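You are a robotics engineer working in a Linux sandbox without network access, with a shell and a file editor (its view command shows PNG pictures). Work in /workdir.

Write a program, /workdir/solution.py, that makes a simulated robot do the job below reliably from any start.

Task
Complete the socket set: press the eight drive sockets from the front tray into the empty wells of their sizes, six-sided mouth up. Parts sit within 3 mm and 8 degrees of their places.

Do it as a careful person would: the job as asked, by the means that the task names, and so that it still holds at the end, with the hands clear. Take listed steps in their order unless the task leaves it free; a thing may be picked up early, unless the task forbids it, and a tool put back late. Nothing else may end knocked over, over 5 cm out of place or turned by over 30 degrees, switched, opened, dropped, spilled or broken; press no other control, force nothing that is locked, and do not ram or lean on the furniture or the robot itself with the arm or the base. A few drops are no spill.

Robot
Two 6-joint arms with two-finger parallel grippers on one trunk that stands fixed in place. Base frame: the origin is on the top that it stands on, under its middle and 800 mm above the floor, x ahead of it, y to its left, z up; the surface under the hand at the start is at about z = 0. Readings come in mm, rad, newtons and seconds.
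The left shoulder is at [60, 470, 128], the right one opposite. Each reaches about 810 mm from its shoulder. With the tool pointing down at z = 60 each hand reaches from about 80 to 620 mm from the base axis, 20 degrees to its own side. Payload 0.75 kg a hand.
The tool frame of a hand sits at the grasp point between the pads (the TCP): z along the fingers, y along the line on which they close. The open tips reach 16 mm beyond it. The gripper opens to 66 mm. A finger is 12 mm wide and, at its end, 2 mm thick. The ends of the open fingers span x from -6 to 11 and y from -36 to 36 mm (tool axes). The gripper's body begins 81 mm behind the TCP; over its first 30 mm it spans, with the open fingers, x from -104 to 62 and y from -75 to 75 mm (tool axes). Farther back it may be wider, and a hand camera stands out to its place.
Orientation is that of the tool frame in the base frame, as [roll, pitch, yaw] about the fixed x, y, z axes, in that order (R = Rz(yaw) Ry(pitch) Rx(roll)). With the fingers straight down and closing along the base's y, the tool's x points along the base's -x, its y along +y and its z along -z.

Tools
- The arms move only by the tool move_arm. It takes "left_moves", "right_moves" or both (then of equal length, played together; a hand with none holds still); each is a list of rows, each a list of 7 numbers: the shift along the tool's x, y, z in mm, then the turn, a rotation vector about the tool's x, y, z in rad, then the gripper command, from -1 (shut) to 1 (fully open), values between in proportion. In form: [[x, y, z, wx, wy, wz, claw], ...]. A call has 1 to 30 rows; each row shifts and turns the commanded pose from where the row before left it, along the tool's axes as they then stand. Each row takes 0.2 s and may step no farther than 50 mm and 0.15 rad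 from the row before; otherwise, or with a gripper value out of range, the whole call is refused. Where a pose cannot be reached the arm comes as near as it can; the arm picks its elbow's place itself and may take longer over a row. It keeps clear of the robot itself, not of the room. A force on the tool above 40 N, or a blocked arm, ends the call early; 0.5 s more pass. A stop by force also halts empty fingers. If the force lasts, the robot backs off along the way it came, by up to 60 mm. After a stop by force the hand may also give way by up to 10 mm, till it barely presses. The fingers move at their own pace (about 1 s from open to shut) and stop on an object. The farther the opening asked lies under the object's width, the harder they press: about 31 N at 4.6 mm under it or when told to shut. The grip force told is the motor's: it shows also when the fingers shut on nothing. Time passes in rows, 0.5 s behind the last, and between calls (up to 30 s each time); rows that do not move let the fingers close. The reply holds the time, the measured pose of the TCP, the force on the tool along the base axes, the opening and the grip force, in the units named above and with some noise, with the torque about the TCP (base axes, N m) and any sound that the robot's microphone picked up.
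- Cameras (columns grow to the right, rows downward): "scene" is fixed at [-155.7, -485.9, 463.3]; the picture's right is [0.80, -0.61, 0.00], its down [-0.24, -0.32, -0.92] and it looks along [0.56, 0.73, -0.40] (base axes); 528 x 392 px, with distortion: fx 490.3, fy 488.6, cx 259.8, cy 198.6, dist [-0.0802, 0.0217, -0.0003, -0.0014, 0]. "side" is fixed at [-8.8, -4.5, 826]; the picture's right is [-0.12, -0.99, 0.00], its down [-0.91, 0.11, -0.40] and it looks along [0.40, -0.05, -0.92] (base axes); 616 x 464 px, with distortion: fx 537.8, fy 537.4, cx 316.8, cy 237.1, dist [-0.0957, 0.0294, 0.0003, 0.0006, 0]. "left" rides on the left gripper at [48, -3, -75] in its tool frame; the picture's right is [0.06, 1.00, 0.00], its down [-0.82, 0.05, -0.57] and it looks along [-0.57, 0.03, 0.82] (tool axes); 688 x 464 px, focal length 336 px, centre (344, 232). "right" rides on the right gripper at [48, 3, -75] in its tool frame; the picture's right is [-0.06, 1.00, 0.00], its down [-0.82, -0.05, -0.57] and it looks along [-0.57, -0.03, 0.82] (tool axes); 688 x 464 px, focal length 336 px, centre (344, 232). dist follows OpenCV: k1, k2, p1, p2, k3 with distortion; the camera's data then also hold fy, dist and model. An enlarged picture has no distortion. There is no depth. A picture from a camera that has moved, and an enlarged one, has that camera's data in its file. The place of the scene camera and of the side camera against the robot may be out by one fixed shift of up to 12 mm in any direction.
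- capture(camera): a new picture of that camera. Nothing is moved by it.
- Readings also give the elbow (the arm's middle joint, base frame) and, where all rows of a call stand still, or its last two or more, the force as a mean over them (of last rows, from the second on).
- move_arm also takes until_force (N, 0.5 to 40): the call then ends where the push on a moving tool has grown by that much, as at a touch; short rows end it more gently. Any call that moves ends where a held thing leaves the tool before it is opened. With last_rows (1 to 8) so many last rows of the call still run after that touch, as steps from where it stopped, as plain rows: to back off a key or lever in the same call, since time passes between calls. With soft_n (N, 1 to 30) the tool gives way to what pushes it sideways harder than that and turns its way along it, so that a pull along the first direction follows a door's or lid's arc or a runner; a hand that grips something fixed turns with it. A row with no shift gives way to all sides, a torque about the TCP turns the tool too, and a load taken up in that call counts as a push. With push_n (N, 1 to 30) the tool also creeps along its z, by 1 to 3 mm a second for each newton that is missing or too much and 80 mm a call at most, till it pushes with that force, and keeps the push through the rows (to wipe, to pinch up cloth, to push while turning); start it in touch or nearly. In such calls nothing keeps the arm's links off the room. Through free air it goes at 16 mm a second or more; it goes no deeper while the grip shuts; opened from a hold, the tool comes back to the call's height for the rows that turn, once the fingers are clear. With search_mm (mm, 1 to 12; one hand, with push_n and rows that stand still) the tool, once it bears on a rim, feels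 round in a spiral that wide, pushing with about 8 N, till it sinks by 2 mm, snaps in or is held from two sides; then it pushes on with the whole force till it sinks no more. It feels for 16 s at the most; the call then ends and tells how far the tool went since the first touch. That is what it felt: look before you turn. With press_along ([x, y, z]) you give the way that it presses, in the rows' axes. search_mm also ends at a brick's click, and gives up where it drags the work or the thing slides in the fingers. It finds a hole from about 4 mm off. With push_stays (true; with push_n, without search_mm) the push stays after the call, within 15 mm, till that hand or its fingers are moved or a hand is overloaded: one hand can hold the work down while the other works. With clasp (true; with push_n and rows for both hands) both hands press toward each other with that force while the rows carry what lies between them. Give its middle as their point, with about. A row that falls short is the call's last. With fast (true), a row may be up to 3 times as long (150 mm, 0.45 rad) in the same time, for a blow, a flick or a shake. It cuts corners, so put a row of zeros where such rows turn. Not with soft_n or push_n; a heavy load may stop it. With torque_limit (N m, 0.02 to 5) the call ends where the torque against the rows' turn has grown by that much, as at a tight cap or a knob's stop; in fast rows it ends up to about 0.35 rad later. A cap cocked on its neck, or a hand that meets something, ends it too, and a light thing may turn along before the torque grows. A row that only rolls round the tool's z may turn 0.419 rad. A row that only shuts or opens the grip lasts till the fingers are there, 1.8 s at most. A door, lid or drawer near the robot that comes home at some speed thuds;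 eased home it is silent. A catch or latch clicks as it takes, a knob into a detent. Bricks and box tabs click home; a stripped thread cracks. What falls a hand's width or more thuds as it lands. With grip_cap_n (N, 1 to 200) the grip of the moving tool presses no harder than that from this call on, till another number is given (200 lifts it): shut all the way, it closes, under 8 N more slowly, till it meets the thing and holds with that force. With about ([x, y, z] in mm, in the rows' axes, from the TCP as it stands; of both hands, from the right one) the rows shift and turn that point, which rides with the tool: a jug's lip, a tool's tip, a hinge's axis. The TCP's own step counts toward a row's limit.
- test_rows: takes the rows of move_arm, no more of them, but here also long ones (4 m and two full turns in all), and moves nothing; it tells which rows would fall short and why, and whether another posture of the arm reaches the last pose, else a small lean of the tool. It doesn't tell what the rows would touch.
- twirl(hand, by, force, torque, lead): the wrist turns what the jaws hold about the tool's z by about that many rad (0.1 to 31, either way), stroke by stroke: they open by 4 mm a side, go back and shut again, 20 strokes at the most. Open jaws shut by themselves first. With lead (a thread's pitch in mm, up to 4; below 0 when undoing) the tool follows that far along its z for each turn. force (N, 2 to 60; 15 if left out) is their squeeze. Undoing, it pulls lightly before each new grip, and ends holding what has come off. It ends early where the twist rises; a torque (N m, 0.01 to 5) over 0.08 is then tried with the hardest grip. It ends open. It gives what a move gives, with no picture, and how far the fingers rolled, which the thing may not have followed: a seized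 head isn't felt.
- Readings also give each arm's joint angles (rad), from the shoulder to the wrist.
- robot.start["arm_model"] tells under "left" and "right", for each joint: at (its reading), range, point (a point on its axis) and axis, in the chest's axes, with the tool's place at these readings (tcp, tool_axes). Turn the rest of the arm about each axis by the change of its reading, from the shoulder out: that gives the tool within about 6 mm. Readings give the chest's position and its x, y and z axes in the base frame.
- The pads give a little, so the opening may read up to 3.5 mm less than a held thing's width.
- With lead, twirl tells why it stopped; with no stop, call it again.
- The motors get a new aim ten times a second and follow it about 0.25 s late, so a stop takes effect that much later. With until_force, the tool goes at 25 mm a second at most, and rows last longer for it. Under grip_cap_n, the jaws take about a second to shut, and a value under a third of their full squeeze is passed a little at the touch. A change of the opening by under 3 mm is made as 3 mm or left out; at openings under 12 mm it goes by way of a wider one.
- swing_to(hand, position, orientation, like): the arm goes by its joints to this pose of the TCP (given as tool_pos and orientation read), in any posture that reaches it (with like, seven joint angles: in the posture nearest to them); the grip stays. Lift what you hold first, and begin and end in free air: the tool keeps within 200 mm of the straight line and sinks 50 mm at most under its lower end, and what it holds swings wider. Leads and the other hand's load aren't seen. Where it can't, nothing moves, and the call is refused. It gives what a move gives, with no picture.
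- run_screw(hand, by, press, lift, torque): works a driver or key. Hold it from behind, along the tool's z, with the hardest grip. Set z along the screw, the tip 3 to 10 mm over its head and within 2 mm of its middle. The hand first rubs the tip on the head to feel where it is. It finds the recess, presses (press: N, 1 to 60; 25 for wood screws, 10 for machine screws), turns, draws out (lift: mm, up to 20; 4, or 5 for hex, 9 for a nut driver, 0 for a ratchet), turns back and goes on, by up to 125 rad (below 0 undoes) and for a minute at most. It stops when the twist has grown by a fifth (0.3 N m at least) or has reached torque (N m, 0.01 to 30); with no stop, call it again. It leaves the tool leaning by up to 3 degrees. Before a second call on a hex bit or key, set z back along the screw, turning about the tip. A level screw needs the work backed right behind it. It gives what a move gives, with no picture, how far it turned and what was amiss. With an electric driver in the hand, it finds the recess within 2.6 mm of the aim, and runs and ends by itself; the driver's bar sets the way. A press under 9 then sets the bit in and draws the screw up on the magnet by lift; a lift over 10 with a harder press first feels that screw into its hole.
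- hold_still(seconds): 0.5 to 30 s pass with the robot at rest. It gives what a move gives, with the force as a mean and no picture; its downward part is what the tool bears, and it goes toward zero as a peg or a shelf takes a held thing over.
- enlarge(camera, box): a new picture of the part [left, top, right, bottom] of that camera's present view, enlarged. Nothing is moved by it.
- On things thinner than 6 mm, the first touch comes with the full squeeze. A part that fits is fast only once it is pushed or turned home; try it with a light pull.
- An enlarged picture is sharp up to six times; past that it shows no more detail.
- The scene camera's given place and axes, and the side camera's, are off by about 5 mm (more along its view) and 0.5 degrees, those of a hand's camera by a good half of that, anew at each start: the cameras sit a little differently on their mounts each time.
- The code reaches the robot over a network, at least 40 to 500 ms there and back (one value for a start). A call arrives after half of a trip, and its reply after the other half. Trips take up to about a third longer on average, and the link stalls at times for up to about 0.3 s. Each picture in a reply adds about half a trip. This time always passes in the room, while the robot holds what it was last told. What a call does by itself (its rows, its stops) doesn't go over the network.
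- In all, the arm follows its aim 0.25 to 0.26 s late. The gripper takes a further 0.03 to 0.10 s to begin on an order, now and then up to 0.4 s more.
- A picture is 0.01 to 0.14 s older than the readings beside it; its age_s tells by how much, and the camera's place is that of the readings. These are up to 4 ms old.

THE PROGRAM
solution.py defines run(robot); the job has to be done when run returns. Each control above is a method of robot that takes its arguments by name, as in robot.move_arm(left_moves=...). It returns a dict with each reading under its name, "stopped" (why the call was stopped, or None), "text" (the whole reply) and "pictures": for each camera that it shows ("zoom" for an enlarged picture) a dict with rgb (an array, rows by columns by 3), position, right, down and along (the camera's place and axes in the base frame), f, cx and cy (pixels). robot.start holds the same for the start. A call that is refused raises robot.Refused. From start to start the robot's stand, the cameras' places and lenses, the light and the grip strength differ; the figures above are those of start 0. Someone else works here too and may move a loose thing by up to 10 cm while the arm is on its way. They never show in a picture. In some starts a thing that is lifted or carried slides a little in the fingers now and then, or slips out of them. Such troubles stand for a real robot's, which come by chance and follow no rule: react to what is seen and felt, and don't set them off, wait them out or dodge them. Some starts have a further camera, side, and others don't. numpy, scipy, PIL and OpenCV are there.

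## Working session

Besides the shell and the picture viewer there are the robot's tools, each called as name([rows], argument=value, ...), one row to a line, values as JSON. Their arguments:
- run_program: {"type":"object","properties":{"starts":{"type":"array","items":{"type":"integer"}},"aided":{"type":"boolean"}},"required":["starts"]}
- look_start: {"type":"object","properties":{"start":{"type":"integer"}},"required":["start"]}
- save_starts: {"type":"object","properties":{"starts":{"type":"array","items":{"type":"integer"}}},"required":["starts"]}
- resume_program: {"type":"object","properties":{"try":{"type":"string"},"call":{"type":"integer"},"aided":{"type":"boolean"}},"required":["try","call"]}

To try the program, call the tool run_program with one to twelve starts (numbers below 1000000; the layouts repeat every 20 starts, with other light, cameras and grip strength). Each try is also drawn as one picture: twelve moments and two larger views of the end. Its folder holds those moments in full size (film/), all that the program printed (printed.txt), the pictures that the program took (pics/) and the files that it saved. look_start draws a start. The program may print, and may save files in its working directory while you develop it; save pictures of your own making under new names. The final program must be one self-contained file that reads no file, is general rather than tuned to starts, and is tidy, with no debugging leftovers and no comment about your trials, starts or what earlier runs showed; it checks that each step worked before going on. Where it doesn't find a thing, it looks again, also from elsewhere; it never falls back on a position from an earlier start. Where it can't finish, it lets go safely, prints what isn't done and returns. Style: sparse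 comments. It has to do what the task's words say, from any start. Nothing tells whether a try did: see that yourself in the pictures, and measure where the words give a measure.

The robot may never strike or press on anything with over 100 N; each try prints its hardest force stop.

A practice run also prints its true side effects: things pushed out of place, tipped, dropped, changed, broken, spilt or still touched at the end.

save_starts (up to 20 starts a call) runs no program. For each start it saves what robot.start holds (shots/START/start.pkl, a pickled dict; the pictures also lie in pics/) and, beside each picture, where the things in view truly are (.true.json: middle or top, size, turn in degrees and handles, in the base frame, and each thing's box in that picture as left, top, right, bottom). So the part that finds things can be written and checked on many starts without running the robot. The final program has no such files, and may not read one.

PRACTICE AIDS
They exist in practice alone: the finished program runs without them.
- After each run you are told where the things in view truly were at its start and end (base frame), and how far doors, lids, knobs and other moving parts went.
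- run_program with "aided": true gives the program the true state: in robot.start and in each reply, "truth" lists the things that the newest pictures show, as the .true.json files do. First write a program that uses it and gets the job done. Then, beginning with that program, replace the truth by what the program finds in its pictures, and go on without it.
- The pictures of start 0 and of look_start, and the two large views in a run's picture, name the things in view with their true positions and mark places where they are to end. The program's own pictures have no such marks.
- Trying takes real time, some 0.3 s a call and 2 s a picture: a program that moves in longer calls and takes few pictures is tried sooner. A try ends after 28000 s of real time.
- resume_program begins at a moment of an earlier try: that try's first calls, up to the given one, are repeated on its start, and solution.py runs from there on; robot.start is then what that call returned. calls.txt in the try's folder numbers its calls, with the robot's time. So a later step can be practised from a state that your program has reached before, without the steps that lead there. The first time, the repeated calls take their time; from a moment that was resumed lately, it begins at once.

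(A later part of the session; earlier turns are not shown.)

```bash
cd /workdir && ls . src dev runs | head -150 && wc -l src/*.py && cat src/a_head.py src/b_vision.py
```

```text
.:
__pycache__
dev
pics
runs
shots
solution.py
src
start0
v

dev:
base.py
d1.pkl
d2.pkl
d9.pkl
exp1.py
exp2.py
exp3.py
exp4.py
exp5.py
exp6.py
exp7.py
exp8.py
exp9.py
fake.py
full.py
hook.py
kin.py
lab.py
mk.sh
rp.py
sheet.py
src_old1
t1.py
t2.py
t3.py
t4.py
t5.py
t6.py
u1.py
u10.py
u11.py
u12.py
u13.py
u14.py
u15.py
u2.py
u3.py
u4.py
u5.py
u6.py
u7.py
u8.py
u9.py
vis.py

runs:
002_start1
003_start0
004_start0
005_start0
005_start1
005_start6
006_start0
006_start6
007_start0
008_start0
009_start0
010_start0
011_start0
012_start0
013_start0
014_start0
015_start0
016_start0
017_start0
018_start0
019_start0
020_start0
021_start0
022_start1
022_start2

src:
a_head.py
b_vision.py
c_arm.py
d_map.py
e_case.py
f_hold.py
g_job.py
  108 src/a_head.py
  218 src/b_vision.py
  222 src/c_arm.py
  168 src/d_map.py
  152 src/e_case.py
   63 src/f_hold.py
  255 src/g_job.py
 1186 total
"""Completes a socket set: each loose socket of the tray is pressed into the empty well of its size.

The bright rims of the sockets serve as landmarks. One adjustment over all hand-camera pictures gives
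their places and each arm's errors; wells, grasps and the held socket are measured against that map.
Lengths are in mm, angles in rad.
"""
import copy

import cv2
import numpy as np
from scipy import sparse
from scipy.linalg import cho_factor, cho_solve
from scipy.ndimage import gaussian_filter1d, map_coordinates
from scipy.optimize import least_squares, linear_sum_assignment
from scipy.spatial.transform import Rotation

TOP = 38.0                      # the map's datum: level of the seated sockets' rims
DECK = TOP - 11.0               # level of the wells' mouths
FLOOR = TOP - 30.4              # level of the tray's floor
TIP = 16.0                      # fingertips beyond the TCP
OPEN = 66.0
UP = np.array([0.0, 0.0, 1.0])


class Trouble(Exception):
    pass


# ---------------------------------------------------------------- geometry

def unit(v):
    return v / np.linalg.norm(v, axis=-1, keepdims=True)


def norm(v):
    return float(np.linalg.norm(v))


def turn(w):
    return cv2.Rodrigues(np.asarray(w, float))[0]


def turn_of(R):
    return Rotation.from_matrix(R).as_rotvec()


def turn_onto(a, b):
    w = np.cross(a, b)
    return turn(w * np.arctan2(norm(w), a @ b) / max(norm(w), 1e-12))


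def plane_axes(n):
    a = unit(np.cross(n, [0.0, 1.0, 0.0] if abs(n[1]) < 0.9 else [1.0, 0.0, 0.0]))
    return a, np.cross(n, a)


def at_level(p, z):
    return np.array([p[0], p[1], z], float)


def grid(*steps):
    return np.stack(np.meshgrid(*steps, indexing='ij'), -1).reshape(-1, len(steps))


def attitude(yaw=0.0, pitch=0.0, roll=0.0):
    """Fingers down, the camera looking towards yaw; pitch swings the fingers that way, roll to the left of it."""
    return turn([0, 0, yaw]) @ turn([roll, 0, 0]) @ turn([0, -pitch, 0]) @ np.diag([-1.0, 1.0, -1.0])


class Chain:
    def __init__(self, model, chest):
        self.keep = [i for i, a in enumerate(model['axis']) if norm(a) > 0.5]
        self.at = np.array(model['at'])[self.keep]
        self.range = np.array(model['range'])[self.keep]
        self.points = np.array(model['point'])[self.keep] + chest
        self.axes = unit(np.array(model['axis'])[self.keep])
        self.tcp = np.array(model['tcp']) + chest
        self.tool = Rotation.from_matrix(np.array(model['tool_axes']).T).as_matrix()
        self.span = norm(self.points[2] - self.points[1]) + norm(self.points[4] - self.points[2])
        self.wrist = self.tool.T @ (self.points[4] - self.tcp)

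    def forward(self, q):
        R, t, points, axes = np.eye(3), np.zeros(3), [], []
        for p, a, d in zip(self.points, self.axes, q - self.at):
            points.append(R @ p + t)
            axes.append(R @ a)
            S = turn(a * d)
            R, t = R @ S, t + R @ (p - S @ p)
        return R @ self.tcp + t, R @ self.tool, np.array(points), np.array(axes)

    def inverse(self, p, R, q, hold=0.0):
        """Joint angles for a pose, starting from q; hold weighs q as a measurement of its own."""
        first, q = np.array(q, float), np.array(q, float)
        for _ in range(40):
            p0, R0, points, axes = self.forward(q)
            J = np.vstack([np.cross(axes, p0 - points).T, 200 * axes.T])
            e = np.r_[p - p0, 200 * turn_of(R @ R0.T)]
            d = np.linalg.solve(J.T @ J + (4 + hold ** 2) * np.eye(6), J.T @ e + hold ** 2 * (first - q))
            q += d * min(1.0, 0.3 / max(np.abs(d).max(), 1e-9))
            if np.abs(d).max() < 1e-6:
                break
        return q

    def stretch(self, p, R):
        """Share of the full reach that a pose takes."""
        return norm(p + R @ self.wrist - self.points[1]) / self.span


# ---------------------------------------------------------------- pictures

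class View:
    """A picture with the pose of its camera: place C, and axes R (right, down, along)."""

    def __init__(self, pic):
        self.gray = pic['rgb'].astype(np.float32).mean(axis=2)
        self.cache = {}
        self.f, self.c = pic['f'], np.array([pic['cx'], pic['cy']]) - 0.5
        self.C = np.array(pic['position'], float)
        self.R = Rotation.from_matrix(np.column_stack([pic['right'], pic['down'], pic['along']])).as_matrix()

    def blurred(self, sigma):
        sigma = max(round(sigma * 2) / 2, 0.5)
        if sigma not in self.cache:
            self.cache[sigma] = cv2.GaussianBlur(self.gray, (0, 0), sigma)
        return self.cache[sigma]

    def posed(self, C, R):
        other = copy.copy(self)
        other.C, other.R = C, R
        return other

    def project(self, P):
        q = (P - self.C) @ self.R
        return q[..., :2] / np.maximum(q[..., 2:], 1e-3) * self.f + self.c

    def sample(self, P, image=None):
        uv = self.project(P)
        return map_coordinates(self.gray if image is None else image, [uv[..., 1], uv[..., 0]], order=1, cval=np.nan)

    def rays(self, P):
        return unit((P - self.C) @ self.R)

    def on_plane(self, rays, point, normal=UP):
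        d = rays @ self.R.T
        return self.C + d * (((point - self.C) @ normal) / (d @ normal))[..., None]

    def flatten(self, z, lo, hi, scale, image=None):
        """Picture of the level plane at z; its rows run along x, its columns along y."""
        n = np.ceil((np.asarray(hi) - lo) * scale).astype(int)
        K = np.array([[self.f, 0, self.c[0]], [0, self.f, self.c[1]], [0, 0, 1]])
        M = np.column_stack([[0, 1 / scale, 0], [1 / scale, 0, 0], at_level(lo, z) - self.C])
        return cv2.warpPerspective(self.gray if image is None else image, K @ self.R.T @ M, (n[1], n[0]),
                                   flags=cv2.INTER_LINEAR | cv2.WARP_INVERSE_MAP)


def fit_oval(ang, rad, ok):
    A = np.column_stack([np.ones_like(ang), np.cos(ang), np.sin(ang), np.cos(2 * ang), np.sin(2 * ang)])
    w = ok.astype(float)
    for soft in (1.0, 0.5, 0.3, 0.2, 0.15, 0.15):
        c = np.linalg.solve(A.T @ (A * w[:, None]) + np.diag([1e-9, 1e-3, 1e-3, 0.3, 0.3]), A.T @ (w * rad))
        res = rad - A @ c
        w = ok / (1 + (res / soft) ** 2) ** 2
    return c, res


def peaks(g, mask):
    """For each row: the place (to a fraction of a sample) and the height of its highest peak."""
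    g = np.where(mask & np.isfinite(g), g, -1e9)
    i = np.clip(g.argmax(axis=1), 1, g.shape[1] - 2)
    k = np.arange(len(g))
    a, b, c = g[k, i - 1], g[k, i], g[k, i + 1]
    good = (a > -1e8) & (c > -1e8) & (b >= a) & (b >= c)
    return i + np.where(good, 0.5 * (a - c) / np.minimum(a - 2 * b + c, -1e-9), 0), np.where(good, b, 0)


class Rim:
    """A socket's bright rim as traced in one picture."""

    def __init__(self, **fields):
        self.__dict__.update(fields)


def trace_rim(view, centre, radius, normal=UP, reach=1.6, n=48):
    a, b = plane_axes(normal)
    ang = np.arange(n) * 2 * np.pi / n
    dirs = np.cos(ang)[:, None] * a + np.sin(ang)[:, None] * b
    centre = np.array(centre, float)
    px = norm(centre - view.C) / view.f
    step, oval = 0.08, np.zeros(n)
    off = np.arange(-5.0, 3.5, step)
    for window in (reach, 0.9, 0.6):
        r = np.maximum((radius + oval)[:, None] + off, 0)
        profile = view.sample(centre + dirs[:, None] * r[..., None])
        g = gaussian_filter1d(profile, max(0.6 * px, 0.12) / step, axis=1, order=1) / step
        i, fall = peaks(-g, np.abs(off) <= window)
        out = off[0] + i * step
        top = np.nan_to_num(profile[np.arange(n), np.clip(i - 0.8 / step, 0, len(off) - 1).astype(int)])
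        ok = (fall > max(15, 0.3 * np.percentile(fall, 80))) & (top > 0.5 * np.percentile(top, 80))
        if ok.sum() < 0.35 * n:
            return None
        outer = radius + oval + out
        c, res = fit_oval(ang, outer, ok)
        origin, centre = centre, centre + c[1] * a + c[2] * b
        radius, oval = c[0], c[3] * np.cos(2 * ang) + c[4] * np.sin(2 * ang)
        if not 4 < radius < 19:
            return None
    tol = max(0.12, 0.45 * px)
    ok &= np.abs(res) < tol
    j, rise = peaks(g, (off < out[:, None] - 0.7) & (off > out[:, None] - 3.6))
    width = (i - j) * step
    both = ok & (rise > 0.35 * fall)
    wall = np.median(width[both]) if both.any() else 1.5
    both &= np.abs(width - wall) < 2 * tol
    line = origin + dirs * (outer - np.where(both, width, wall) / 2)[:, None]
    return Rim(centre=centre, outer=radius, mid=radius - wall / 2, wall=wall, cover=ok.mean(), both=both.mean(),
               oval=np.hypot(c[3], c[4]) / radius, bright=np.median(top[ok]), rays=view.rays(line[ok]),
               edge=view.rays((origin + dirs * outer[:, None])[ok]))


def ring_kernel(r):
    k = int(r + 3)
    y, x = np.mgrid[-k:k + 1, -k:k + 1]
    kernel = np.clip(1.2 - np.abs(np.hypot(x, y) - r), 0, 1).astype(np.float32)
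    return kernel / kernel.sum()


def find_rims(view, z, reach=290.0, box=None, scale=1.6):
    """All level rims near height z, within reach of the camera (and inside box)."""
    h, w = view.gray.shape
    pixels = grid(np.linspace(0, w, 13), np.linspace(0, h, 13))
    d = unit(np.column_stack([(pixels - view.c) / view.f, np.ones(len(pixels))])) @ view.R.T
    P = view.C + d * np.minimum((view.C[2] - z) / np.maximum(-d[:, 2], 1e-3), reach)[:, None]
    lo, hi = P[:, :2].min(0), P[:, :2].max(0)
    if box is not None:
        lo, hi = np.maximum(lo, box[0]), np.minimum(hi, box[1])
    if (hi - lo).min() < 12:
        return []
    blur = max(0.3, 0.3 * view.f / (view.C[2] - z) / scale)
    flat = view.flatten(z, lo, hi, scale, cv2.GaussianBlur(view.gray, (0, 0), blur))
    ridge = cv2.morphologyEx(flat, cv2.MORPH_TOPHAT, cv2.getStructuringElement(cv2.MORPH_ELLIPSE, (9, 9)))
    ridge = np.clip((ridge - 12) / 45, 0, 1)
    radii = np.arange(4.2, 18.5, 0.6)
    cover = np.array([cv2.filter2D(ridge, -1, ring_kernel(r * scale), borderType=cv2.BORDER_CONSTANT) for r in radii])
    score = cover[:-4] - 0.7 * cover[4:]
    best, which = score.max(0), score.argmax(0)
    ii, jj = np.nonzero((best == cv2.dilate(best, np.ones((7, 7)))) & (best > 0.33))
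    found = []
    for k in np.argsort(-best[ii, jj])[:120]:
        i, j = ii[k], jj[k]
        c, r = at_level(lo + np.array([i, j]) / scale, z), radii[which[i, j]] + 0.9
        if norm(c - view.C) > reach or any(norm(c - o.centre) + r < o.outer + 2 for o in found):
            continue
        rim = trace_rim(view, c, r)
        if rim and rim.cover > 0.6 and rim.both > 0.3 and rim.oval < 0.12 and rim.bright > 110 and rim.outer > 4.7:
            found.append(rim)
    rims = []
    for rim in sorted(found, key=lambda o: -o.outer * o.cover ** 2):
        if all(norm(rim.centre - o.centre) > 0.8 * (o.outer + rim.outer) for o in rims):
            rims.append(rim)
    return rims


def circle_pose(view, rays, radius, centre, normal):
    """Middle and normal of the circle of that radius on which the rays lie, and the misfit in mm."""
    a, b = plane_axes(normal)

    def misfit(x):
        P = view.on_plane(rays, x[:3], unit(normal + x[3] * a + x[4] * b))
        return np.r_[(np.linalg.norm(P - x[:3], axis=1) - radius) * norm(centre - view.C) / norm(x[:3] - view.C), 0.05 * x[3:]]

    fit = least_squares(misfit, np.r_[centre, 0, 0], loss='soft_l1', f_scale=0.04, x_scale=[1, 1, 1, 0.1, 0.1])
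    return fit.x[:3], unit(normal + fit.x[3] * a + fit.x[4] * b), float(np.median(np.abs(fit.fun)))


def rim_scores(view, radius, centres, normal, blur):
    """For each centre, the share of the circle that shows the outer edge of a bright rim, within about blur."""
    a, b = plane_axes(normal)
    ang = np.arange(48) * np.pi / 24
    dirs = np.cos(ang)[:, None] * a + np.sin(ang)[:, None] * b
    image = view.blurred(0.5 * blur * view.f / norm(centres.mean(0) - view.C))
    inside, outside = (view.sample(centres[:, None] + r * dirs, image) for r in (radius - blur, radius + blur))
    return np.tanh(np.nan_to_num(np.maximum(inside - outside, -10)) / 70).mean(1)


# Outline of an open finger in the tool frame, for y > 0: upper edge, end, lower edge.
FINGER_EDGES = [((9.0, 33.0, 16.0), (14.0, 40.0, -5.3)), ((9.0, 33.0, 16.0), (-1.15, 33.0, 16.1)),
                ((-1.15, 33.0, 16.1), (-5.8, 33.0, -11.7))]


def camera_on_fingers(views, place, axes):
    """The camera's true place in the tool frame, from the dark outline of the open fingers."""
    still = views[0]
    image = cv2.GaussianBlur(np.log(np.percentile([v.gray for v in views], 75, axis=0) + 8), (0, 0), 0.7)

    def project(P, c):
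        q = (P - c) @ axes
        return q[..., :2] / q[..., 2:] * still.f + still.c

    points, normals = [], []
    for side in (-1, 1):
        inside = project(np.array([4.0, 33.0 * side, 8.0]), place)
        for (a, b), (t0, t1) in zip(np.array(FINGER_EDGES) * [1, side, 1], ((0.15, 0.6), (0.2, 0.8), (0.1, 0.7))):
            u, v = project(np.array([a, b]), place)
            n = unit(np.array([u[1] - v[1], v[0] - u[0]]))
            points += [a + t * (b - a) for t in np.linspace(t0, t1, 10)]
            normals += [n * np.sign(n @ (u - inside))] * 10
    points, normals = np.array(points), np.array(normals)

    def value(uv):
        return map_coordinates(image, [uv[..., 1], uv[..., 0]], order=1, mode='nearest')

    steps = np.arange(-12, 12.1, 0.75)
    shifts = np.array([[x, y, z] for x in steps for y in steps[6:-6] for z in steps])
    uv = project(points, (place + shifts)[:, None])
    best = place + shifts[np.minimum(value(uv + 3 * normals) - value(uv - 3 * normals), 0.8).sum(1).argmax()]
    off = np.arange(-6, 6.1, 0.25)
    for _ in range(4):
        uv = project(points, best)
        i, rise = peaks(np.gradient(np.exp(value(uv[:, None] + normals[:, None] * off[:, None])), axis=1), True)
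        miss = off[0] + 0.25 * i
        J = np.column_stack([((project(points, best + 0.1 * e) - uv) * normals).sum(1) / 0.1 for e in np.eye(3)])
        w = (rise > 0) / (1 + (miss / 1.5) ** 2)
        best = best + np.linalg.solve(J.T @ (J * w[:, None]) + 1e-3 * np.eye(3), J.T @ (w * miss))
    return best if np.median(np.abs(miss)) < 1.0 else None
```

```bash
cd /workdir && cat src/c_arm.py src/d_map.py
```

```text
# ---------------------------------------------------------------- arms

# Spread of an arm's errors: joint zeros, gains, bends and sag; foot shift and tilt; camera shift and turn.
ERROR_SPREAD = np.concatenate([[0.04] * 6, [0.01] * 6, [0.006] * 6, [0.02] * 6,
                               [2.0, 2.0, 5.0], [0.004] * 3, [4.0] * 3, [0.005] * 3])
MID_ANGLES = np.array([0.7, 0.4, 1.3, 0.0, 1.4, 0.7])
STRETCH = 0.96                                                  # share of the full reach that is used
SLACK = np.array([0.008, 0.016, 0.012, 0.004, 0.003, 0.006])    # usual width of the joints' friction bands
STEERING = [1, 3, 4]                                            # shoulder and wrist
WRIST_STIFFNESS = np.array([1.2e4, 3.5e4])                      # N mm / rad


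class Arm:
    """Poses given to an arm are true poses of its fingers, in the map's frame."""

    def __init__(self, robot, side):
        start = robot.start
        self.robot, self.side, self.sign = robot, side, 1 if side == 'left' else -1
        self.chain = Chain(start['arm_model'][side], np.array(start['chest position']))
        view = View(start['pictures'][side])
        self.lens = self.chain.tool.T @ (view.C - self.chain.tcp)
        self.lens_axes = self.chain.tool.T @ view.R
        self.optics = (view.f, view.c, view.gray.shape)
        self.true_lens = None
        self.errors = np.zeros(len(ERROR_SPREAD))
        self.fix = np.zeros(6)
        self.grip, self.parked = 1.0, False
        self.drag, self.rub = {-1: 0.008, 1: 0.008}, 1.5
        self.read(start)
        self.resync()

    def read(self, reply):
        side = self.side
        R = Rotation.from_euler('xyz', reply[side + '_orientation']).as_matrix()
        q = np.array(reply[side + '_joint angles'])[self.chain.keep]
        self.q = self.chain.inverse(np.array(reply[side + '_tool_pos']), R, q, hold=200.0)
        self.width, self.squeeze = reply[side + '_grip_width'], reply[side + '_finger_force']
        self.force = np.array(reply[side + '_wrist_force'])
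        self.reply = reply

    def resync(self):
        self.aim = self.q.copy()

    def camera(self, q, slopes=False):
        """True camera pose at the joint readings q, and its slopes against the arm's errors."""
        e = self.errors
        p, R, points, axes = self.chain.forward(q)
        weights = [((points[1] + points[2]) / 2, 1.0, 2), ((points[2] + points[4]) / 2, 0.8, 4), ((points[4] + p) / 2, 0.8, 6)]
        load = sum(m * (np.cross(c - points, -UP) * axes).sum(1) * (np.arange(6) < n) for c, m, n in weights) / 500
        terms = np.array([np.ones(6), np.sin(q - MID_ANGLES), 2 * (1 - np.cos(q - MID_ANGLES)), load])
        p, R, points, axes = self.chain.forward(q + (terms * e[:24].reshape(4, 6)).sum(0))
        foot, B = self.chain.points[0], turn(e[27:30])
        C = p + R @ (self.lens + e[30:33])
        pose = foot + B @ (C - foot) + e[24:27], B @ R @ turn(e[33:36]) @ self.lens_axes
        if not slopes:
            return pose
        joint = np.vstack([np.cross(axes, C - points).T, axes.T])
        eye, zero = np.eye(3), np.zeros((3, 3))
        rest = np.block([[eye, np.cross(eye, C - foot).T, R, zero], [zero, eye, zero, R]])
        return (*pose, np.hstack([joint * t for t in terms] + [rest]))

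    def mount(self):
        """The camera's place and axes in the frame of the fingers."""
        place = self.lens + self.errors[30:33] if self.true_lens is None else self.true_lens
        return place, turn(self.errors[33:36]) @ self.lens_axes

    def hand_under(self, C, Rc):
        place, axes = self.mount()
        return C - Rc @ axes.T @ place, Rc @ axes.T

    def pose(self, q=None):
        C, Rc = self.camera(self.q if q is None else q)
        return self.hand_under(C + self.fix[:3], turn(self.fix[3:]) @ Rc)

    def angles(self, p, R, q=None):
        q = self.q if q is None else q
        for _ in range(3):
            (p1, R1), (p0, R0, _, _) = self.pose(q), self.chain.forward(q)
            q = self.chain.inverse(p + R @ R1.T @ (p0 - p1), R @ R1.T @ R0, q)
        return q

    def heading(self, p):
        d = p - self.chain.points[1]
        return np.arctan2(d[1], d[0])

    def stance(self, target, point, swing=0.0):
        """A pose that has a point of the hand at target: fingers down, leaning outwards only as reach demands."""
        yaw = self.heading(target)
        for lean in np.arange(0, 0.9, 0.03):
            R = attitude(yaw, lean) @ turn([0, 0, swing])
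            if self.chain.stretch(target - R @ point, R) < STRETCH:
                break
        return target - R @ point, R

    def play(self, aims, rest=0, **options):
        """Sends joint aims, one to a row."""
        rows = []
        p0, R0 = self.chain.forward(self.aim)[:2]
        for q in aims:
            p1, R1 = self.chain.forward(q)[:2]
            w = turn_of(R0.T @ R1)
            n = int(max(norm(p1 - p0) / 48, norm(w) / 0.145)) + 1
            for k in range(n):
                shift = (R0 @ turn(w * k / n)).T @ (p1 - p0) / n
                rows.append([*map(float, shift), *map(float, w / n), self.grip])
            p0, R0 = p1, R1
        rows += [[0.0] * 6 + [self.grip]] * rest
        for k in range(0, len(rows), 30):
            self.read(self.robot.move_arm(**{self.side + '_moves': rows[k:k + 30]}, **options))
            if self.reply['stopped']:
                self.resync()
                raise Trouble('a move was stopped: ' + self.reply['stopped'])
        if len(aims):
            self.aim = np.array(aims[-1])

    def travel(self, *poses, speed=30.0):
        """Straight lines through the poses, easing in and out of each."""
        aims, q = [], self.q
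        lead = self.aim - self.q
        p0, R0 = self.pose()
        for p1, R1 in poses:
            w = turn_of(R1 @ R0.T)
            n = int(1.4 * max(norm(p1 - p0) / speed, norm(w) / 0.14)) + 2
            for k in range(1, n + 1):
                t = (1 - np.cos(np.pi * k / n)) / 2
                before, q = q, self.angles(p0 + t * (p1 - p0), turn(w * t) @ R0, q)
                lead = np.clip(lead + np.sign(q - before) * np.minimum(0.5 * SLACK, 3 * np.abs(q - before)), -0.35 * SLACK, 0.35 * SLACK)
                aims.append(q + lead)
            p0, R0 = p1, R1
        self.play(aims, rest=1)

    def place_of(self, point):
        p, R = self.pose()
        return p + R @ point

    def slopes(self, point, q):
        """How a point of the hand moves with each joint."""
        p, R, points, axes = self.chain.forward(q)
        return np.cross(axes, p + R @ point - points).T

    def steered(self, point, goal, q):
        """The angles q, with shoulder and wrist alone changed so that a point of the hand is at goal."""
        q = q.copy()
        for _ in range(3):
            p, R = self.pose(q)
            q[STEERING] += np.linalg.solve(self.slopes(point, q)[:, STEERING], goal - p - R @ point)
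        return q

    def above(self, point, goal, R, height):
        """The pose from which slide brings point down to goal, with the hand then at R."""
        return self.pose(self.steered(point, goal + height * UP, self.angles(goal - R @ point, R)))

    def push(self, dq, rows=2):
        """Moves the joints' aims on by dq."""
        self.play([self.aim + dq * k / rows for k in range(1, rows + 1)], rest=1)

    def wrist_shift(self, point, shift, force=np.zeros(3)):
        """The turn of the wrist that shifts a point of the hand sideways and then bears on with a force."""
        J, dq = self.slopes(point, self.q)[:2, 3:5], np.zeros(6)
        dq[3:5] = np.linalg.solve(J, shift[:2]) + J.T @ force[:2] / WRIST_STIFFNESS
        return dq

    def slide(self, point, goal, step, feel=None, steer=0.6):
        """Leads a point of the hand up or down the vertical through goal. Tells whether it arrived.

        The joints stick and slip, so the shoulder alone gives the height and the light wrist steers.
        With feel (N) it ends where the hand is borne up by that much more than friction accounts for."""
        p = self.place_of(point)
        way = np.sign(goal[2] - p[2])
        sense = np.sign(way * self.slopes(point, self.q)[2, 1])
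        for _ in range(40):
            left = (goal[2] - p[2]) * way
            if left < step / 3:
                return True
            if feel and self.force[2] > self.rub + feel:
                return False
            dq = self.steered(point, p + way * min(step, left) * UP, self.q) - self.q
            dq[1] += sense * max(self.drag[sense] - 0.005 - (self.aim - self.q)[1] * sense, 0)
            self.push(dq + self.wrist_shift(point, steer * (goal - p)))
            before, p = p, self.place_of(point)
            if not feel and (p - before)[2] * way > 0.5:
                self.drag[sense] += 0.5 * ((self.aim - self.q)[1] * sense - self.drag[sense])
            if not feel and way < 0:
                self.rub = max(self.force[2], 0.9 * self.rub + 0.1 * self.force[2])
            TRACE('      z %.1f off %s rub %.1f' % (p[2], (p - goal)[:2].round(1), self.rub), self.force, (1e3 * (self.aim - self.q)).round())
        return False

    def stir(self, point, radius, force):
        """Leads a point of the hand round a growing spiral and back, against friction of up to that force."""
        aims = []
        for k in range(1, 30):
            way = np.array([np.cos(0.6 * k), np.sin(0.6 * k), 0]) * min(0.25 + k / 33, k / 2, (29 - k) / 4)
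            aims.append(self.aim + self.wrist_shift(point, radius * way, force * way))
        self.play(aims, rest=1)

    def reaches(self, p, R):
        q = self.angles(p, R)
        inside = (q > self.chain.range[:, 0] + 0.1).all() and (q < self.chain.range[:, 1] - 0.1).all()
        return inside and self.chain.stretch(p, R) < STRETCH and norm(self.pose(q)[0] - p) < 1

    def fingers(self, width, **options):
        self.grip = float(np.clip(2 * width / OPEN - 1, -1, 1))
        self.play([], rest=1, **options)

    def picture(self, around=None, zoom=2.0):
        """A picture with the camera pose that the error model expects; enlarged round a map point if given."""
        if around is None:
            view = View(self.robot.capture(camera=self.side)['pictures'][self.side])
        else:
            f, c, (h, w) = self.optics
            C, Rc = self.camera(self.q)
            d = (around - C) @ Rc
            half = np.array([w, h]) / zoom / 2
            middle = np.clip(d[:2] / d[2] * f + c, half, np.array([w, h]) - half)
            box = [int(round(x)) for x in (*(middle - half), *(middle + half))]
            view = View(self.robot.enlarge(camera=self.side, box=box)['pictures']['zoom'])
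        R = view.R @ self.lens_axes.T
        view.arm, view.q = self, self.chain.inverse(view.C - R @ self.lens, R, self.q)
        view.C, view.R = self.camera(view.q)
        return view


# ---------------------------------------------------------------- the map

VIEW_SPREAD = np.array([0.25] * 3 + [0.002] * 3)    # what the error model leaves unexplained in a camera pose


class Mark:
    """A level socket rim: middle p and mid-line radius; its height is expected at level, give or take spread."""

    def __init__(self, p, mid, level=TOP - 1, spread=2.5):
        self.p, self.mid, self.level, self.spread = np.array(p, float), mid, level, spread
        self.seen = []
        self.present = True

    @property
    def outer(self):
        return self.mid + float(np.median([rim.wall for _, rim in self.seen])) / 2


def rim_misfit(C, R, rays, p, mid, f):
    """Misfits of rays to level circles, in units of their noise, with slopes for the camera and the circle."""
    d = np.einsum('...ij,...j->...i', R, rays)
    t = (p[..., 2] - C[..., 2]) / d[:, 2]
    e = (C + d * t[:, None] - p)[:, :2]
    rho = np.maximum(np.linalg.norm(e, axis=1), 1e-6)
    m = np.column_stack([e, -(e * d[:, :2]).sum(1) / d[:, 2]]) / rho[:, None]
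    noise = t * np.hypot(0.25 / f, 0.0003) * np.linalg.norm(m, axis=1)
    r = (rho - mid) / noise
    m = m / noise[:, None] + np.outer(r / (t * d[:, 2]), UP)
    return r, np.column_stack([m, np.cross(d * t[:, None], m), -m, -1 / noise])


class Map:
    def __init__(self, arms):
        self.arms, self.views, self.marks = arms, [], []

    def add(self, view, pairs):
        if view not in self.views:
            self.views.append(view)
        for mark, rim in pairs:
            mark.seen.append((view, rim))
            if mark not in self.marks:
                self.marks.append(mark)

    def adjust(self, rounds=3):
        """Gauss-Newton over the arms' errors, the camera poses and the marks."""
        views, marks, ne = self.views, self.marks, len(ERROR_SPREAD)
        index = {view: i for i, view in enumerate(views)}
        sights = [(index[view], j, rim.rays[::2]) for j, mark in enumerate(marks) for view, rim in mark.seen]
        if not sights:
            return
        rays = np.vstack([r for _, _, r in sights])
        vi, mi = (np.concatenate([[s[k]] * len(s[2]) for s in sights]) for k in (0, 1))
        v0 = ne * len(self.arms)
        m0 = v0 + 6 * len(views)
        size = m0 + 4 * len(marks)
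        columns = np.hstack([v0 + 6 * vi[:, None] + np.arange(6), m0 + 4 * mi[:, None] + np.arange(4)])
        for k in range(rounds):
            r, J = rim_misfit(np.array([v.C for v in views])[vi], np.array([v.R for v in views])[vi], rays,
                              np.array([m.p for m in marks])[mi], np.array([m.mid for m in marks])[mi],
                              np.array([v.f for v in views])[vi])
            soft = 1.5 * 3.0 ** max(rounds - 3 - k, 0)
            w = 1 / np.sqrt(1 + (r / soft) ** 2)
            J = sparse.csr_matrix(((J * w[:, None]).ravel(), columns.ravel(), np.arange(len(r) + 1) * 10), (len(r), size))
            H, g = (J.T @ J).toarray(), J.T @ (w * r)

            def tie(cols, slopes, misfit):
                H[np.ix_(cols, cols)] += slopes.T @ slopes
                g[cols] += slopes.T @ misfit

            for a, arm in enumerate(self.arms):
                tie(a * ne + np.arange(ne), np.diag(1 / ERROR_SPREAD), arm.errors / ERROR_SPREAD)
                if arm.true_lens is not None:
                    tie(a * ne + np.arange(30, 33), np.eye(3), arm.lens + arm.errors[30:33] - arm.true_lens)
            for i, view in enumerate(views):
                C, R, slopes = view.arm.camera(view.q, slopes=True)
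                cols = np.r_[self.arms.index(view.arm) * ne + np.arange(ne), v0 + 6 * i + np.arange(6)]
                tie(cols, np.hstack([-slopes, np.eye(6)]) / VIEW_SPREAD[:, None],
                    np.r_[view.C - C, turn_of(view.R @ R.T)] / VIEW_SPREAD)
            for j, mark in enumerate(marks):
                tie(m0 + 4 * j + np.arange(4), np.diag([0.01, 0.01, 1 / mark.spread, 0.01]),
                    np.array([0, 0, (mark.p[2] - mark.level) / mark.spread, 0]))
            step = -cho_solve(cho_factor(H), g)
            for arm, d in zip(self.arms, step[:v0].reshape(-1, ne)):
                arm.errors += d
            for view, d in zip(views, step[v0:m0].reshape(-1, 6)):
                view.C, view.R = view.C + d[:3], turn(d[3:]) @ view.R
            for mark, d in zip(marks, step[m0:].reshape(-1, 4)):
                mark.p, mark.mid = mark.p + d[:3], mark.mid + d[3]
        for view in views:
            C, R = view.arm.camera(view.q) if view is views[-1] else (None, None)
            if C is not None:
                view.arm.fix = np.r_[view.C - C, turn_of(view.R @ R.T)]

    def weed(self):
        """Drops the sightings that do not fit. Tells whether there were any."""
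        dropped = False
        for mark in self.marks:
            misfit = [np.median(np.abs(rim_misfit(v.C, v.R, rim.rays, mark.p, mark.mid, v.f)[0])) for v, rim in mark.seen]
            if misfit and max(misfit) > 1.6:
                del mark.seen[int(np.argmax(misfit))]
                dropped = True
        self.marks = [m for m in self.marks if m.seen]
        return dropped

    def explore(self, view, doubt):
        """Takes in a picture whose pose may be out by about doubt: finds its rims and ties them to known marks."""
        rims = find_rims(view, TOP - 1)
        known = [m for m in self.marks if m.present]
        fresh = [Mark(rim.centre, rim.mid) for rim in rims]
        self.add(view, zip(fresh, rims))
        self.adjust(4)
        for new, old in match_marks(fresh, known, doubt):
            old.seen += new.seen
            self.marks.remove(new)
        self.adjust(6)
        while self.weed():
            self.adjust(2)

    def track(self, view):
        """Takes in a picture whose pose is nearly known. Returns the marks that it shows."""
        shown = []
        for _ in range(2):
            pairs = []
            for mark in self.marks:
                uv = view.project(mark.p)
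                inside = (uv > -5).all() and (uv < np.array(view.gray.shape[::-1]) + 5).all()
                if mark.present and mark not in shown and inside and norm(mark.p - view.C) < 300:
                    rim = trace_rim(view, mark.p, mark.outer, reach=1.8)
                    if (rim and rim.cover > 0.5 and rim.both > 0.3 and rim.oval < 0.04 and rim.bright > 90
                            and abs(rim.mid - mark.mid) < 0.25 + 0.02 * mark.mid and norm(rim.centre - mark.p) < 2.5):
                        pairs.append((mark, rim))
            if not pairs:
                break
            self.add(view, pairs)
            shown += [mark for mark, _ in pairs]
            self.adjust(4 if max(norm(rim.centre - mark.p) for mark, rim in pairs) > 0.8 else 2)
        if self.weed():
            self.adjust(2)
        return [m for m in shown if any(v is view for v, _ in m.seen)]


def match_marks(fresh, known, doubt):
    """Pairs of marks that are the same rim, under the likeliest small shift, turn and scaling."""
    if not fresh or not known:
        return []
    a, b = (np.array([m.p[0] + 1j * m.p[1] for m in marks]) for marks in (fresh, known))
    ra, rb = (np.array([m.mid for m in marks]) for marks in (fresh, known))
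    alike = np.abs(ra[:, None] - rb) < 0.35 + 0.004 * doubt * rb + 0.02 * rb
    best = (-np.inf, [])
    seeds = [(i, b[j] - a[i]) for i, j in zip(*np.nonzero(alike & (np.abs(a[:, None] - b) < 3 * doubt)))]
    for i, shift in seeds + [(0, 0j)]:
        moved, twist = a + shift, 0j
        for _ in range(3):
            gap = np.abs(moved[:, None] - b)
            near = np.where(alike, gap, 99.0).argmin(1)
            hit = np.where(alike, gap, 99.0).min(1) < 4.5
            if hit.any():
                x, y = a[hit] - a[hit].mean(), b[near[hit]] - a[hit]
                shift = y.mean()
                twist = (np.conj(x) * (y - shift)).sum() / ((np.abs(x) ** 2).sum() + (250 / doubt) ** 2)
                moved = a + shift + twist * (a - a[hit].mean())
        clash = ~hit & (gap < ra[:, None] + rb).any(1)
        score = 3 * (1 - (np.abs(moved - b[near])[hit] / 6) ** 2).sum() - 2 * clash.sum() - abs(shift / doubt) ** 2
        if score > best[0]:
            best = (score, [(fresh[k], known[near[k]]) for k in np.nonzero(hit)[0]])
    return best[1]
```

```bash
cd /workdir && cat src/e_case.py src/f_hold.py
```

```text
# ---------------------------------------------------------------- the case

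def best_line(points, direction):
    """The line near that direction through most of the points: (point, direction, members)."""
    best = np.zeros(len(points), bool)
    for i, p in enumerate(points):
        for q in points[:i]:
            if norm(q - p) > 60 and abs(unit(q - p) @ direction) > 0.9:
                d = unit(q - p)
                near = np.abs((points - p) @ [-d[1], d[0]]) < 3.5
                if near.sum() > best.sum():
                    best = near
    if best.sum() < 5:
        return None
    middle = points[best].mean(0)
    d = np.linalg.svd(points[best] - middle)[2][0]
    return middle, d * np.sign(d @ direction), best


class Case:
    """The seated sockets stand in three rows round the tray: left, back and right."""

    def __init__(self, marks):
        marks = [m for m in marks if len(m.seen) >= 2 and abs(m.p[2] - TOP) < 3]
        P = np.array([m.p[:2] for m in marks]).reshape(-1, 2)
        one = best_line(P, np.array([1.0, 0.0]))
        other = one and best_line(P[np.abs(P[:, 1] - one[0][1]) > 150], one[1])
        if not other:
            raise Trouble('the side rows of the case were not found')
        self.ahead = unit(one[1] + other[1])
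        self.left = np.array([-self.ahead[1], self.ahead[0]])
        self.sides = sorted([one[0] @ self.left, other[0] @ self.left])
        local = self.local(P)
        between = (local[:, 1] > self.sides[0] + 20) & (local[:, 1] < self.sides[1] - 20)
        rows = P[between & (local[:, 0] > np.median(local[~between, 0]) + 60)]
        back = best_line(rows, self.left)
        if not back:
            raise Trouble('the back row of the case was not found')
        self.back = back[0] @ self.ahead
        self.seated = sorted((m for m in marks if abs(self.inset(m.p)) < 9), key=lambda m: self.bearing(m.p))
        self.front = min(self.local(m.p)[0] for m in self.seated)

    def local(self, p):
        return np.asarray(p)[..., :2] @ np.column_stack([self.ahead, self.left])

    def place(self, x, y, z):
        return at_level(x * self.ahead + y * self.left, z)

    def inset(self, p):
        """How far a point lies inside the three rows."""
        x, y = self.local(p)
        return min(self.back - x, y - self.sides[0], self.sides[1] - y)

    def outward(self, p):
        """The way across the row that is nearest to a point, out of the case."""
        x, y = self.local(p)
        nearest = np.argmin([self.back - x, y - self.sides[0], self.sides[1] - y])
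        return at_level((self.ahead, -self.left, self.left)[nearest], 0)

    def bearing(self, p):
        x, y = self.local(p)
        return np.arctan2(y - np.mean(self.sides), x - self.back + 200)

    def gaps(self):
        """Places in the rows that are wide enough for a well: (middle, width, the two neighbours)."""
        found = []
        for a, b in zip(self.seated, self.seated[1:]):
            d = b.p - a.p
            width = norm(d) - a.outer - b.outer
            if 13 < width < 45:
                found.append((at_level(a.p + unit(d) * (a.outer + width / 2), DECK), width, (a, b)))
        return found



SPOKES = np.array([[np.cos(a), np.sin(a), 0] for a in np.arange(72) * np.pi / 36])


def lifted(view, P, z):
    """Where the lines of sight to the points pass the level z."""
    return (P + (view.C - P) * ((z - P[..., 2:]) / (view.C[2] - P[..., 2:])))[..., :2]


def find_circle(views, guess, span, radii, sign, visible, scale=4.0):
    """The best level circle near guess that is brighter outside (sign 1) or inside (-1): score, middle, radius."""
    half = span + radii.max() + 2
    lo, steps = guess[:2] - half, np.arange(-span, span + 0.1, 0.5)
    middles = grid(steps, steps) + guess[:2]
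    ij = np.rint((middles[:, None, None] + radii[:, None, None] * SPOKES[:, :2] - lo) * scale).astype(int)
    i, j = ij[..., 0], ij[..., 1]
    score, count = 0, 20
    for view in views:
        flat = cv2.GaussianBlur(np.log(view.flatten(guess[2], lo, lo + 2 * half, scale) + 8), (0, 0), 1.6)
        gx, gy = (g[i, j] for g in np.gradient(flat, 1 / scale))
        ok = visible(view, np.dstack([*(lo[:, None, None] + np.indices(flat.shape) / scale), np.full(flat.shape, guess[2])]))[i, j]
        edge = sign * (gx * SPOKES[:, 0] + gy * SPOKES[:, 1]) - np.abs(gx * SPOKES[:, 1] - gy * SPOKES[:, 0])
        score, count = score + (ok * np.tanh(np.maximum(edge, 0) / 0.3)).sum(-1), count + ok.sum(-1)
    score = score / count
    i, k = np.unravel_index(score.argmax(), score.shape)
    return score.max(), at_level(middles[i], guess[2]), radii[k]


def refine_circle(views, c, r, sign, visible, spread):
    """Middle and radius to a fraction of a pixel; the level may change by about spread."""
    off, level, pull = np.arange(-1.5, 1.5, 0.05), c[2], (0.3 / spread) ** 2
    for window in (1.0, 0.7, 0.5):
        A, b = [], []
        for view in views:
            profile = view.sample(c + SPOKES[:, None] * (r + off)[:, None])
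            i, height = peaks(sign * gaussian_filter1d(profile, 5, axis=1, order=1) / 0.05, np.abs(off) < window)
            d = c + r * SPOKES - view.C
            ok = (height > 2) & visible(view, view.C + d)
            A.append(np.column_stack([SPOKES[:, :2], -(d * SPOKES).sum(1) / d[:, 2], np.ones(len(d))])[ok])
            b.append((off[0] + 0.05 * i)[ok])
        A, b, x = np.vstack(A), np.concatenate(b), np.zeros(4)
        for _ in range(8):
            w = 1 / (1 + ((b - A @ x) / 0.25) ** 2) ** 2
            x = np.linalg.solve(A.T @ (A * w[:, None]) + np.diag([0.01, 0.01, pull, 0.01]),
                                A.T @ (w * b) + [0, 0, pull * (level - c[2]), 0])
        c, r = c + x[:3], r + x[3]
    return c, r


class Well:
    """An empty well, measured by the edges of its mouth and floor and kept relative to its two neighbours."""

    def __init__(self, views, gap, seated):
        middle, width, self.neighbours = gap
        posts = [m for m in seated if norm(m.p - middle) < 60]

        def in_sight(view, P):
            return np.all([np.linalg.norm(lifted(view, P, z) - m.p[:2], axis=-1) > m.outer + 1.3
                           for m in posts for z in (DECK + 1, DECK + 6, TOP)], axis=0)

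        def through_mouth(view, P):
            return in_sight(view, P) & (np.linalg.norm(lifted(view, P, DECK) - mouth[:2], axis=-1) < wide - 1)

        self.mouth_score, mouth, wide = find_circle(views, middle, 5, np.arange(-4, 2, 0.4) + width / 2, 1, in_sight)
        mouth, wide = refine_circle(views, mouth, wide, 1, in_sight, 0.01)
        self.floor_score, floor, radius = max(
            (find_circle(views, at_level(mouth, z), 1.5, np.arange(wide - 4.8, wide - 1.5, 0.3), -1, through_mouth)
             for z in np.arange(-30, -23, 1.5) + TOP), key=lambda found: found[0])
        floor, self.radius = refine_circle(views, floor, radius, -1, through_mouth, 2.0)
        self.depth = TOP - floor[2] + 0.8
        self.offset = floor - np.mean([m.p for m in self.neighbours], axis=0)
        self.filled, self.tries = False, 0
        self.score = min(self.mouth_score + 0.1, self.floor_score) * (norm((floor - mouth)[:2]) < 2)

    def at(self, z):
        return at_level(np.mean([m.p for m in self.neighbours], axis=0) + self.offset, z)


# ---------------------------------------------------------------- loose sockets

class Socket:
    """A socket that is to be fitted: top is the middle of its rim, and normal points out of its mouth."""

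    def __init__(self, mark):
        self.mark, self.top, self.normal = mark, mark.p, UP
        self.radius, self.length = mark.outer - 0.2, mark.p[2] - FLOOR
        self.well, self.done = None, False

    def __str__(self):
        return 'the socket of %.0f x %.0f mm' % (2 * self.radius, self.length)


class Hold:
    """Where a socket sits in the frame of the fingers: the middle of its rim, and its axis towards the foot."""

    def __init__(self, arm, socket, top, axis):
        self.arm, self.socket, self.top, self.axis = arm, socket, top, axis

    @property
    def foot(self):
        return self.top + self.socket.length * self.axis

    def picture(self):
        arm = self.arm
        return arm.picture(arm.place_of(self.top), 4.0 if self.socket.radius < 11 else 3.0).posed(*arm.mount())

    def calibrate(self):
        """Measures the hold while the socket still stands where it was."""
        socket, view, (p, R) = self.socket, self.picture(), self.arm.pose()
        normal = R.T @ socket.normal
        guess = (R.T @ (socket.top - p)) * [1, 0, 1]
        a, b = plane_axes(normal)
        centres = guess + grid(np.arange(-4, 4.1, 0.4), np.arange(-2, 2.1, 0.4)) @ [a, b]
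        best = centres[rim_scores(view, socket.radius, centres, normal, 0.5).argmax()]
        rim = trace_rim(view, best, socket.radius, normal, 0.9, n=96)
        TRACE('   calibrate', guess, best, rim and (rim.centre, rim.outer, socket.radius, rim.cover, rim.oval))
        if not rim or abs(rim.outer - socket.radius) > 0.7 or rim.oval > 0.05:
            return False
        self.top, self.axis, socket.radius = rim.centre, unit(-normal * [1, 0, 1]), rim.outer
        return True

    def measure(self):
        """The socket may have slid along its axis, or have swung about the middle of the grip."""
        view, found = self.picture(), []
        depth = (TIP - self.top[2]) / self.axis[2] / 2
        for swing in np.arange(-30, 31) * 0.02:
            axis = turn([0, swing, 0]) @ self.axis
            tops = self.top + depth * self.axis + np.arange(-depth - 9, depth + 2, 0.15)[:, None] * axis
            scores = rim_scores(view, self.socket.radius, tops, -axis, 0.25)
            found.append((scores.max() * (0.9 if swing else 1), tops[scores.argmax()], axis))
        score, top, axis = max(found, key=lambda f: f[0])
        TRACE('   held', top, np.degrees(axis[0]).round(1), 'score %.2f unswung %.2f' % (score, found[30][0]), self.arm.width)
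        if score > 0.3:
            self.top, self.axis = top, axis
        return score > 0.3

    def upright(self, yaw):
        """The attitude with that yaw in which the socket is vertical."""
        return attitude(yaw) @ turn_onto(self.axis, UP)
```

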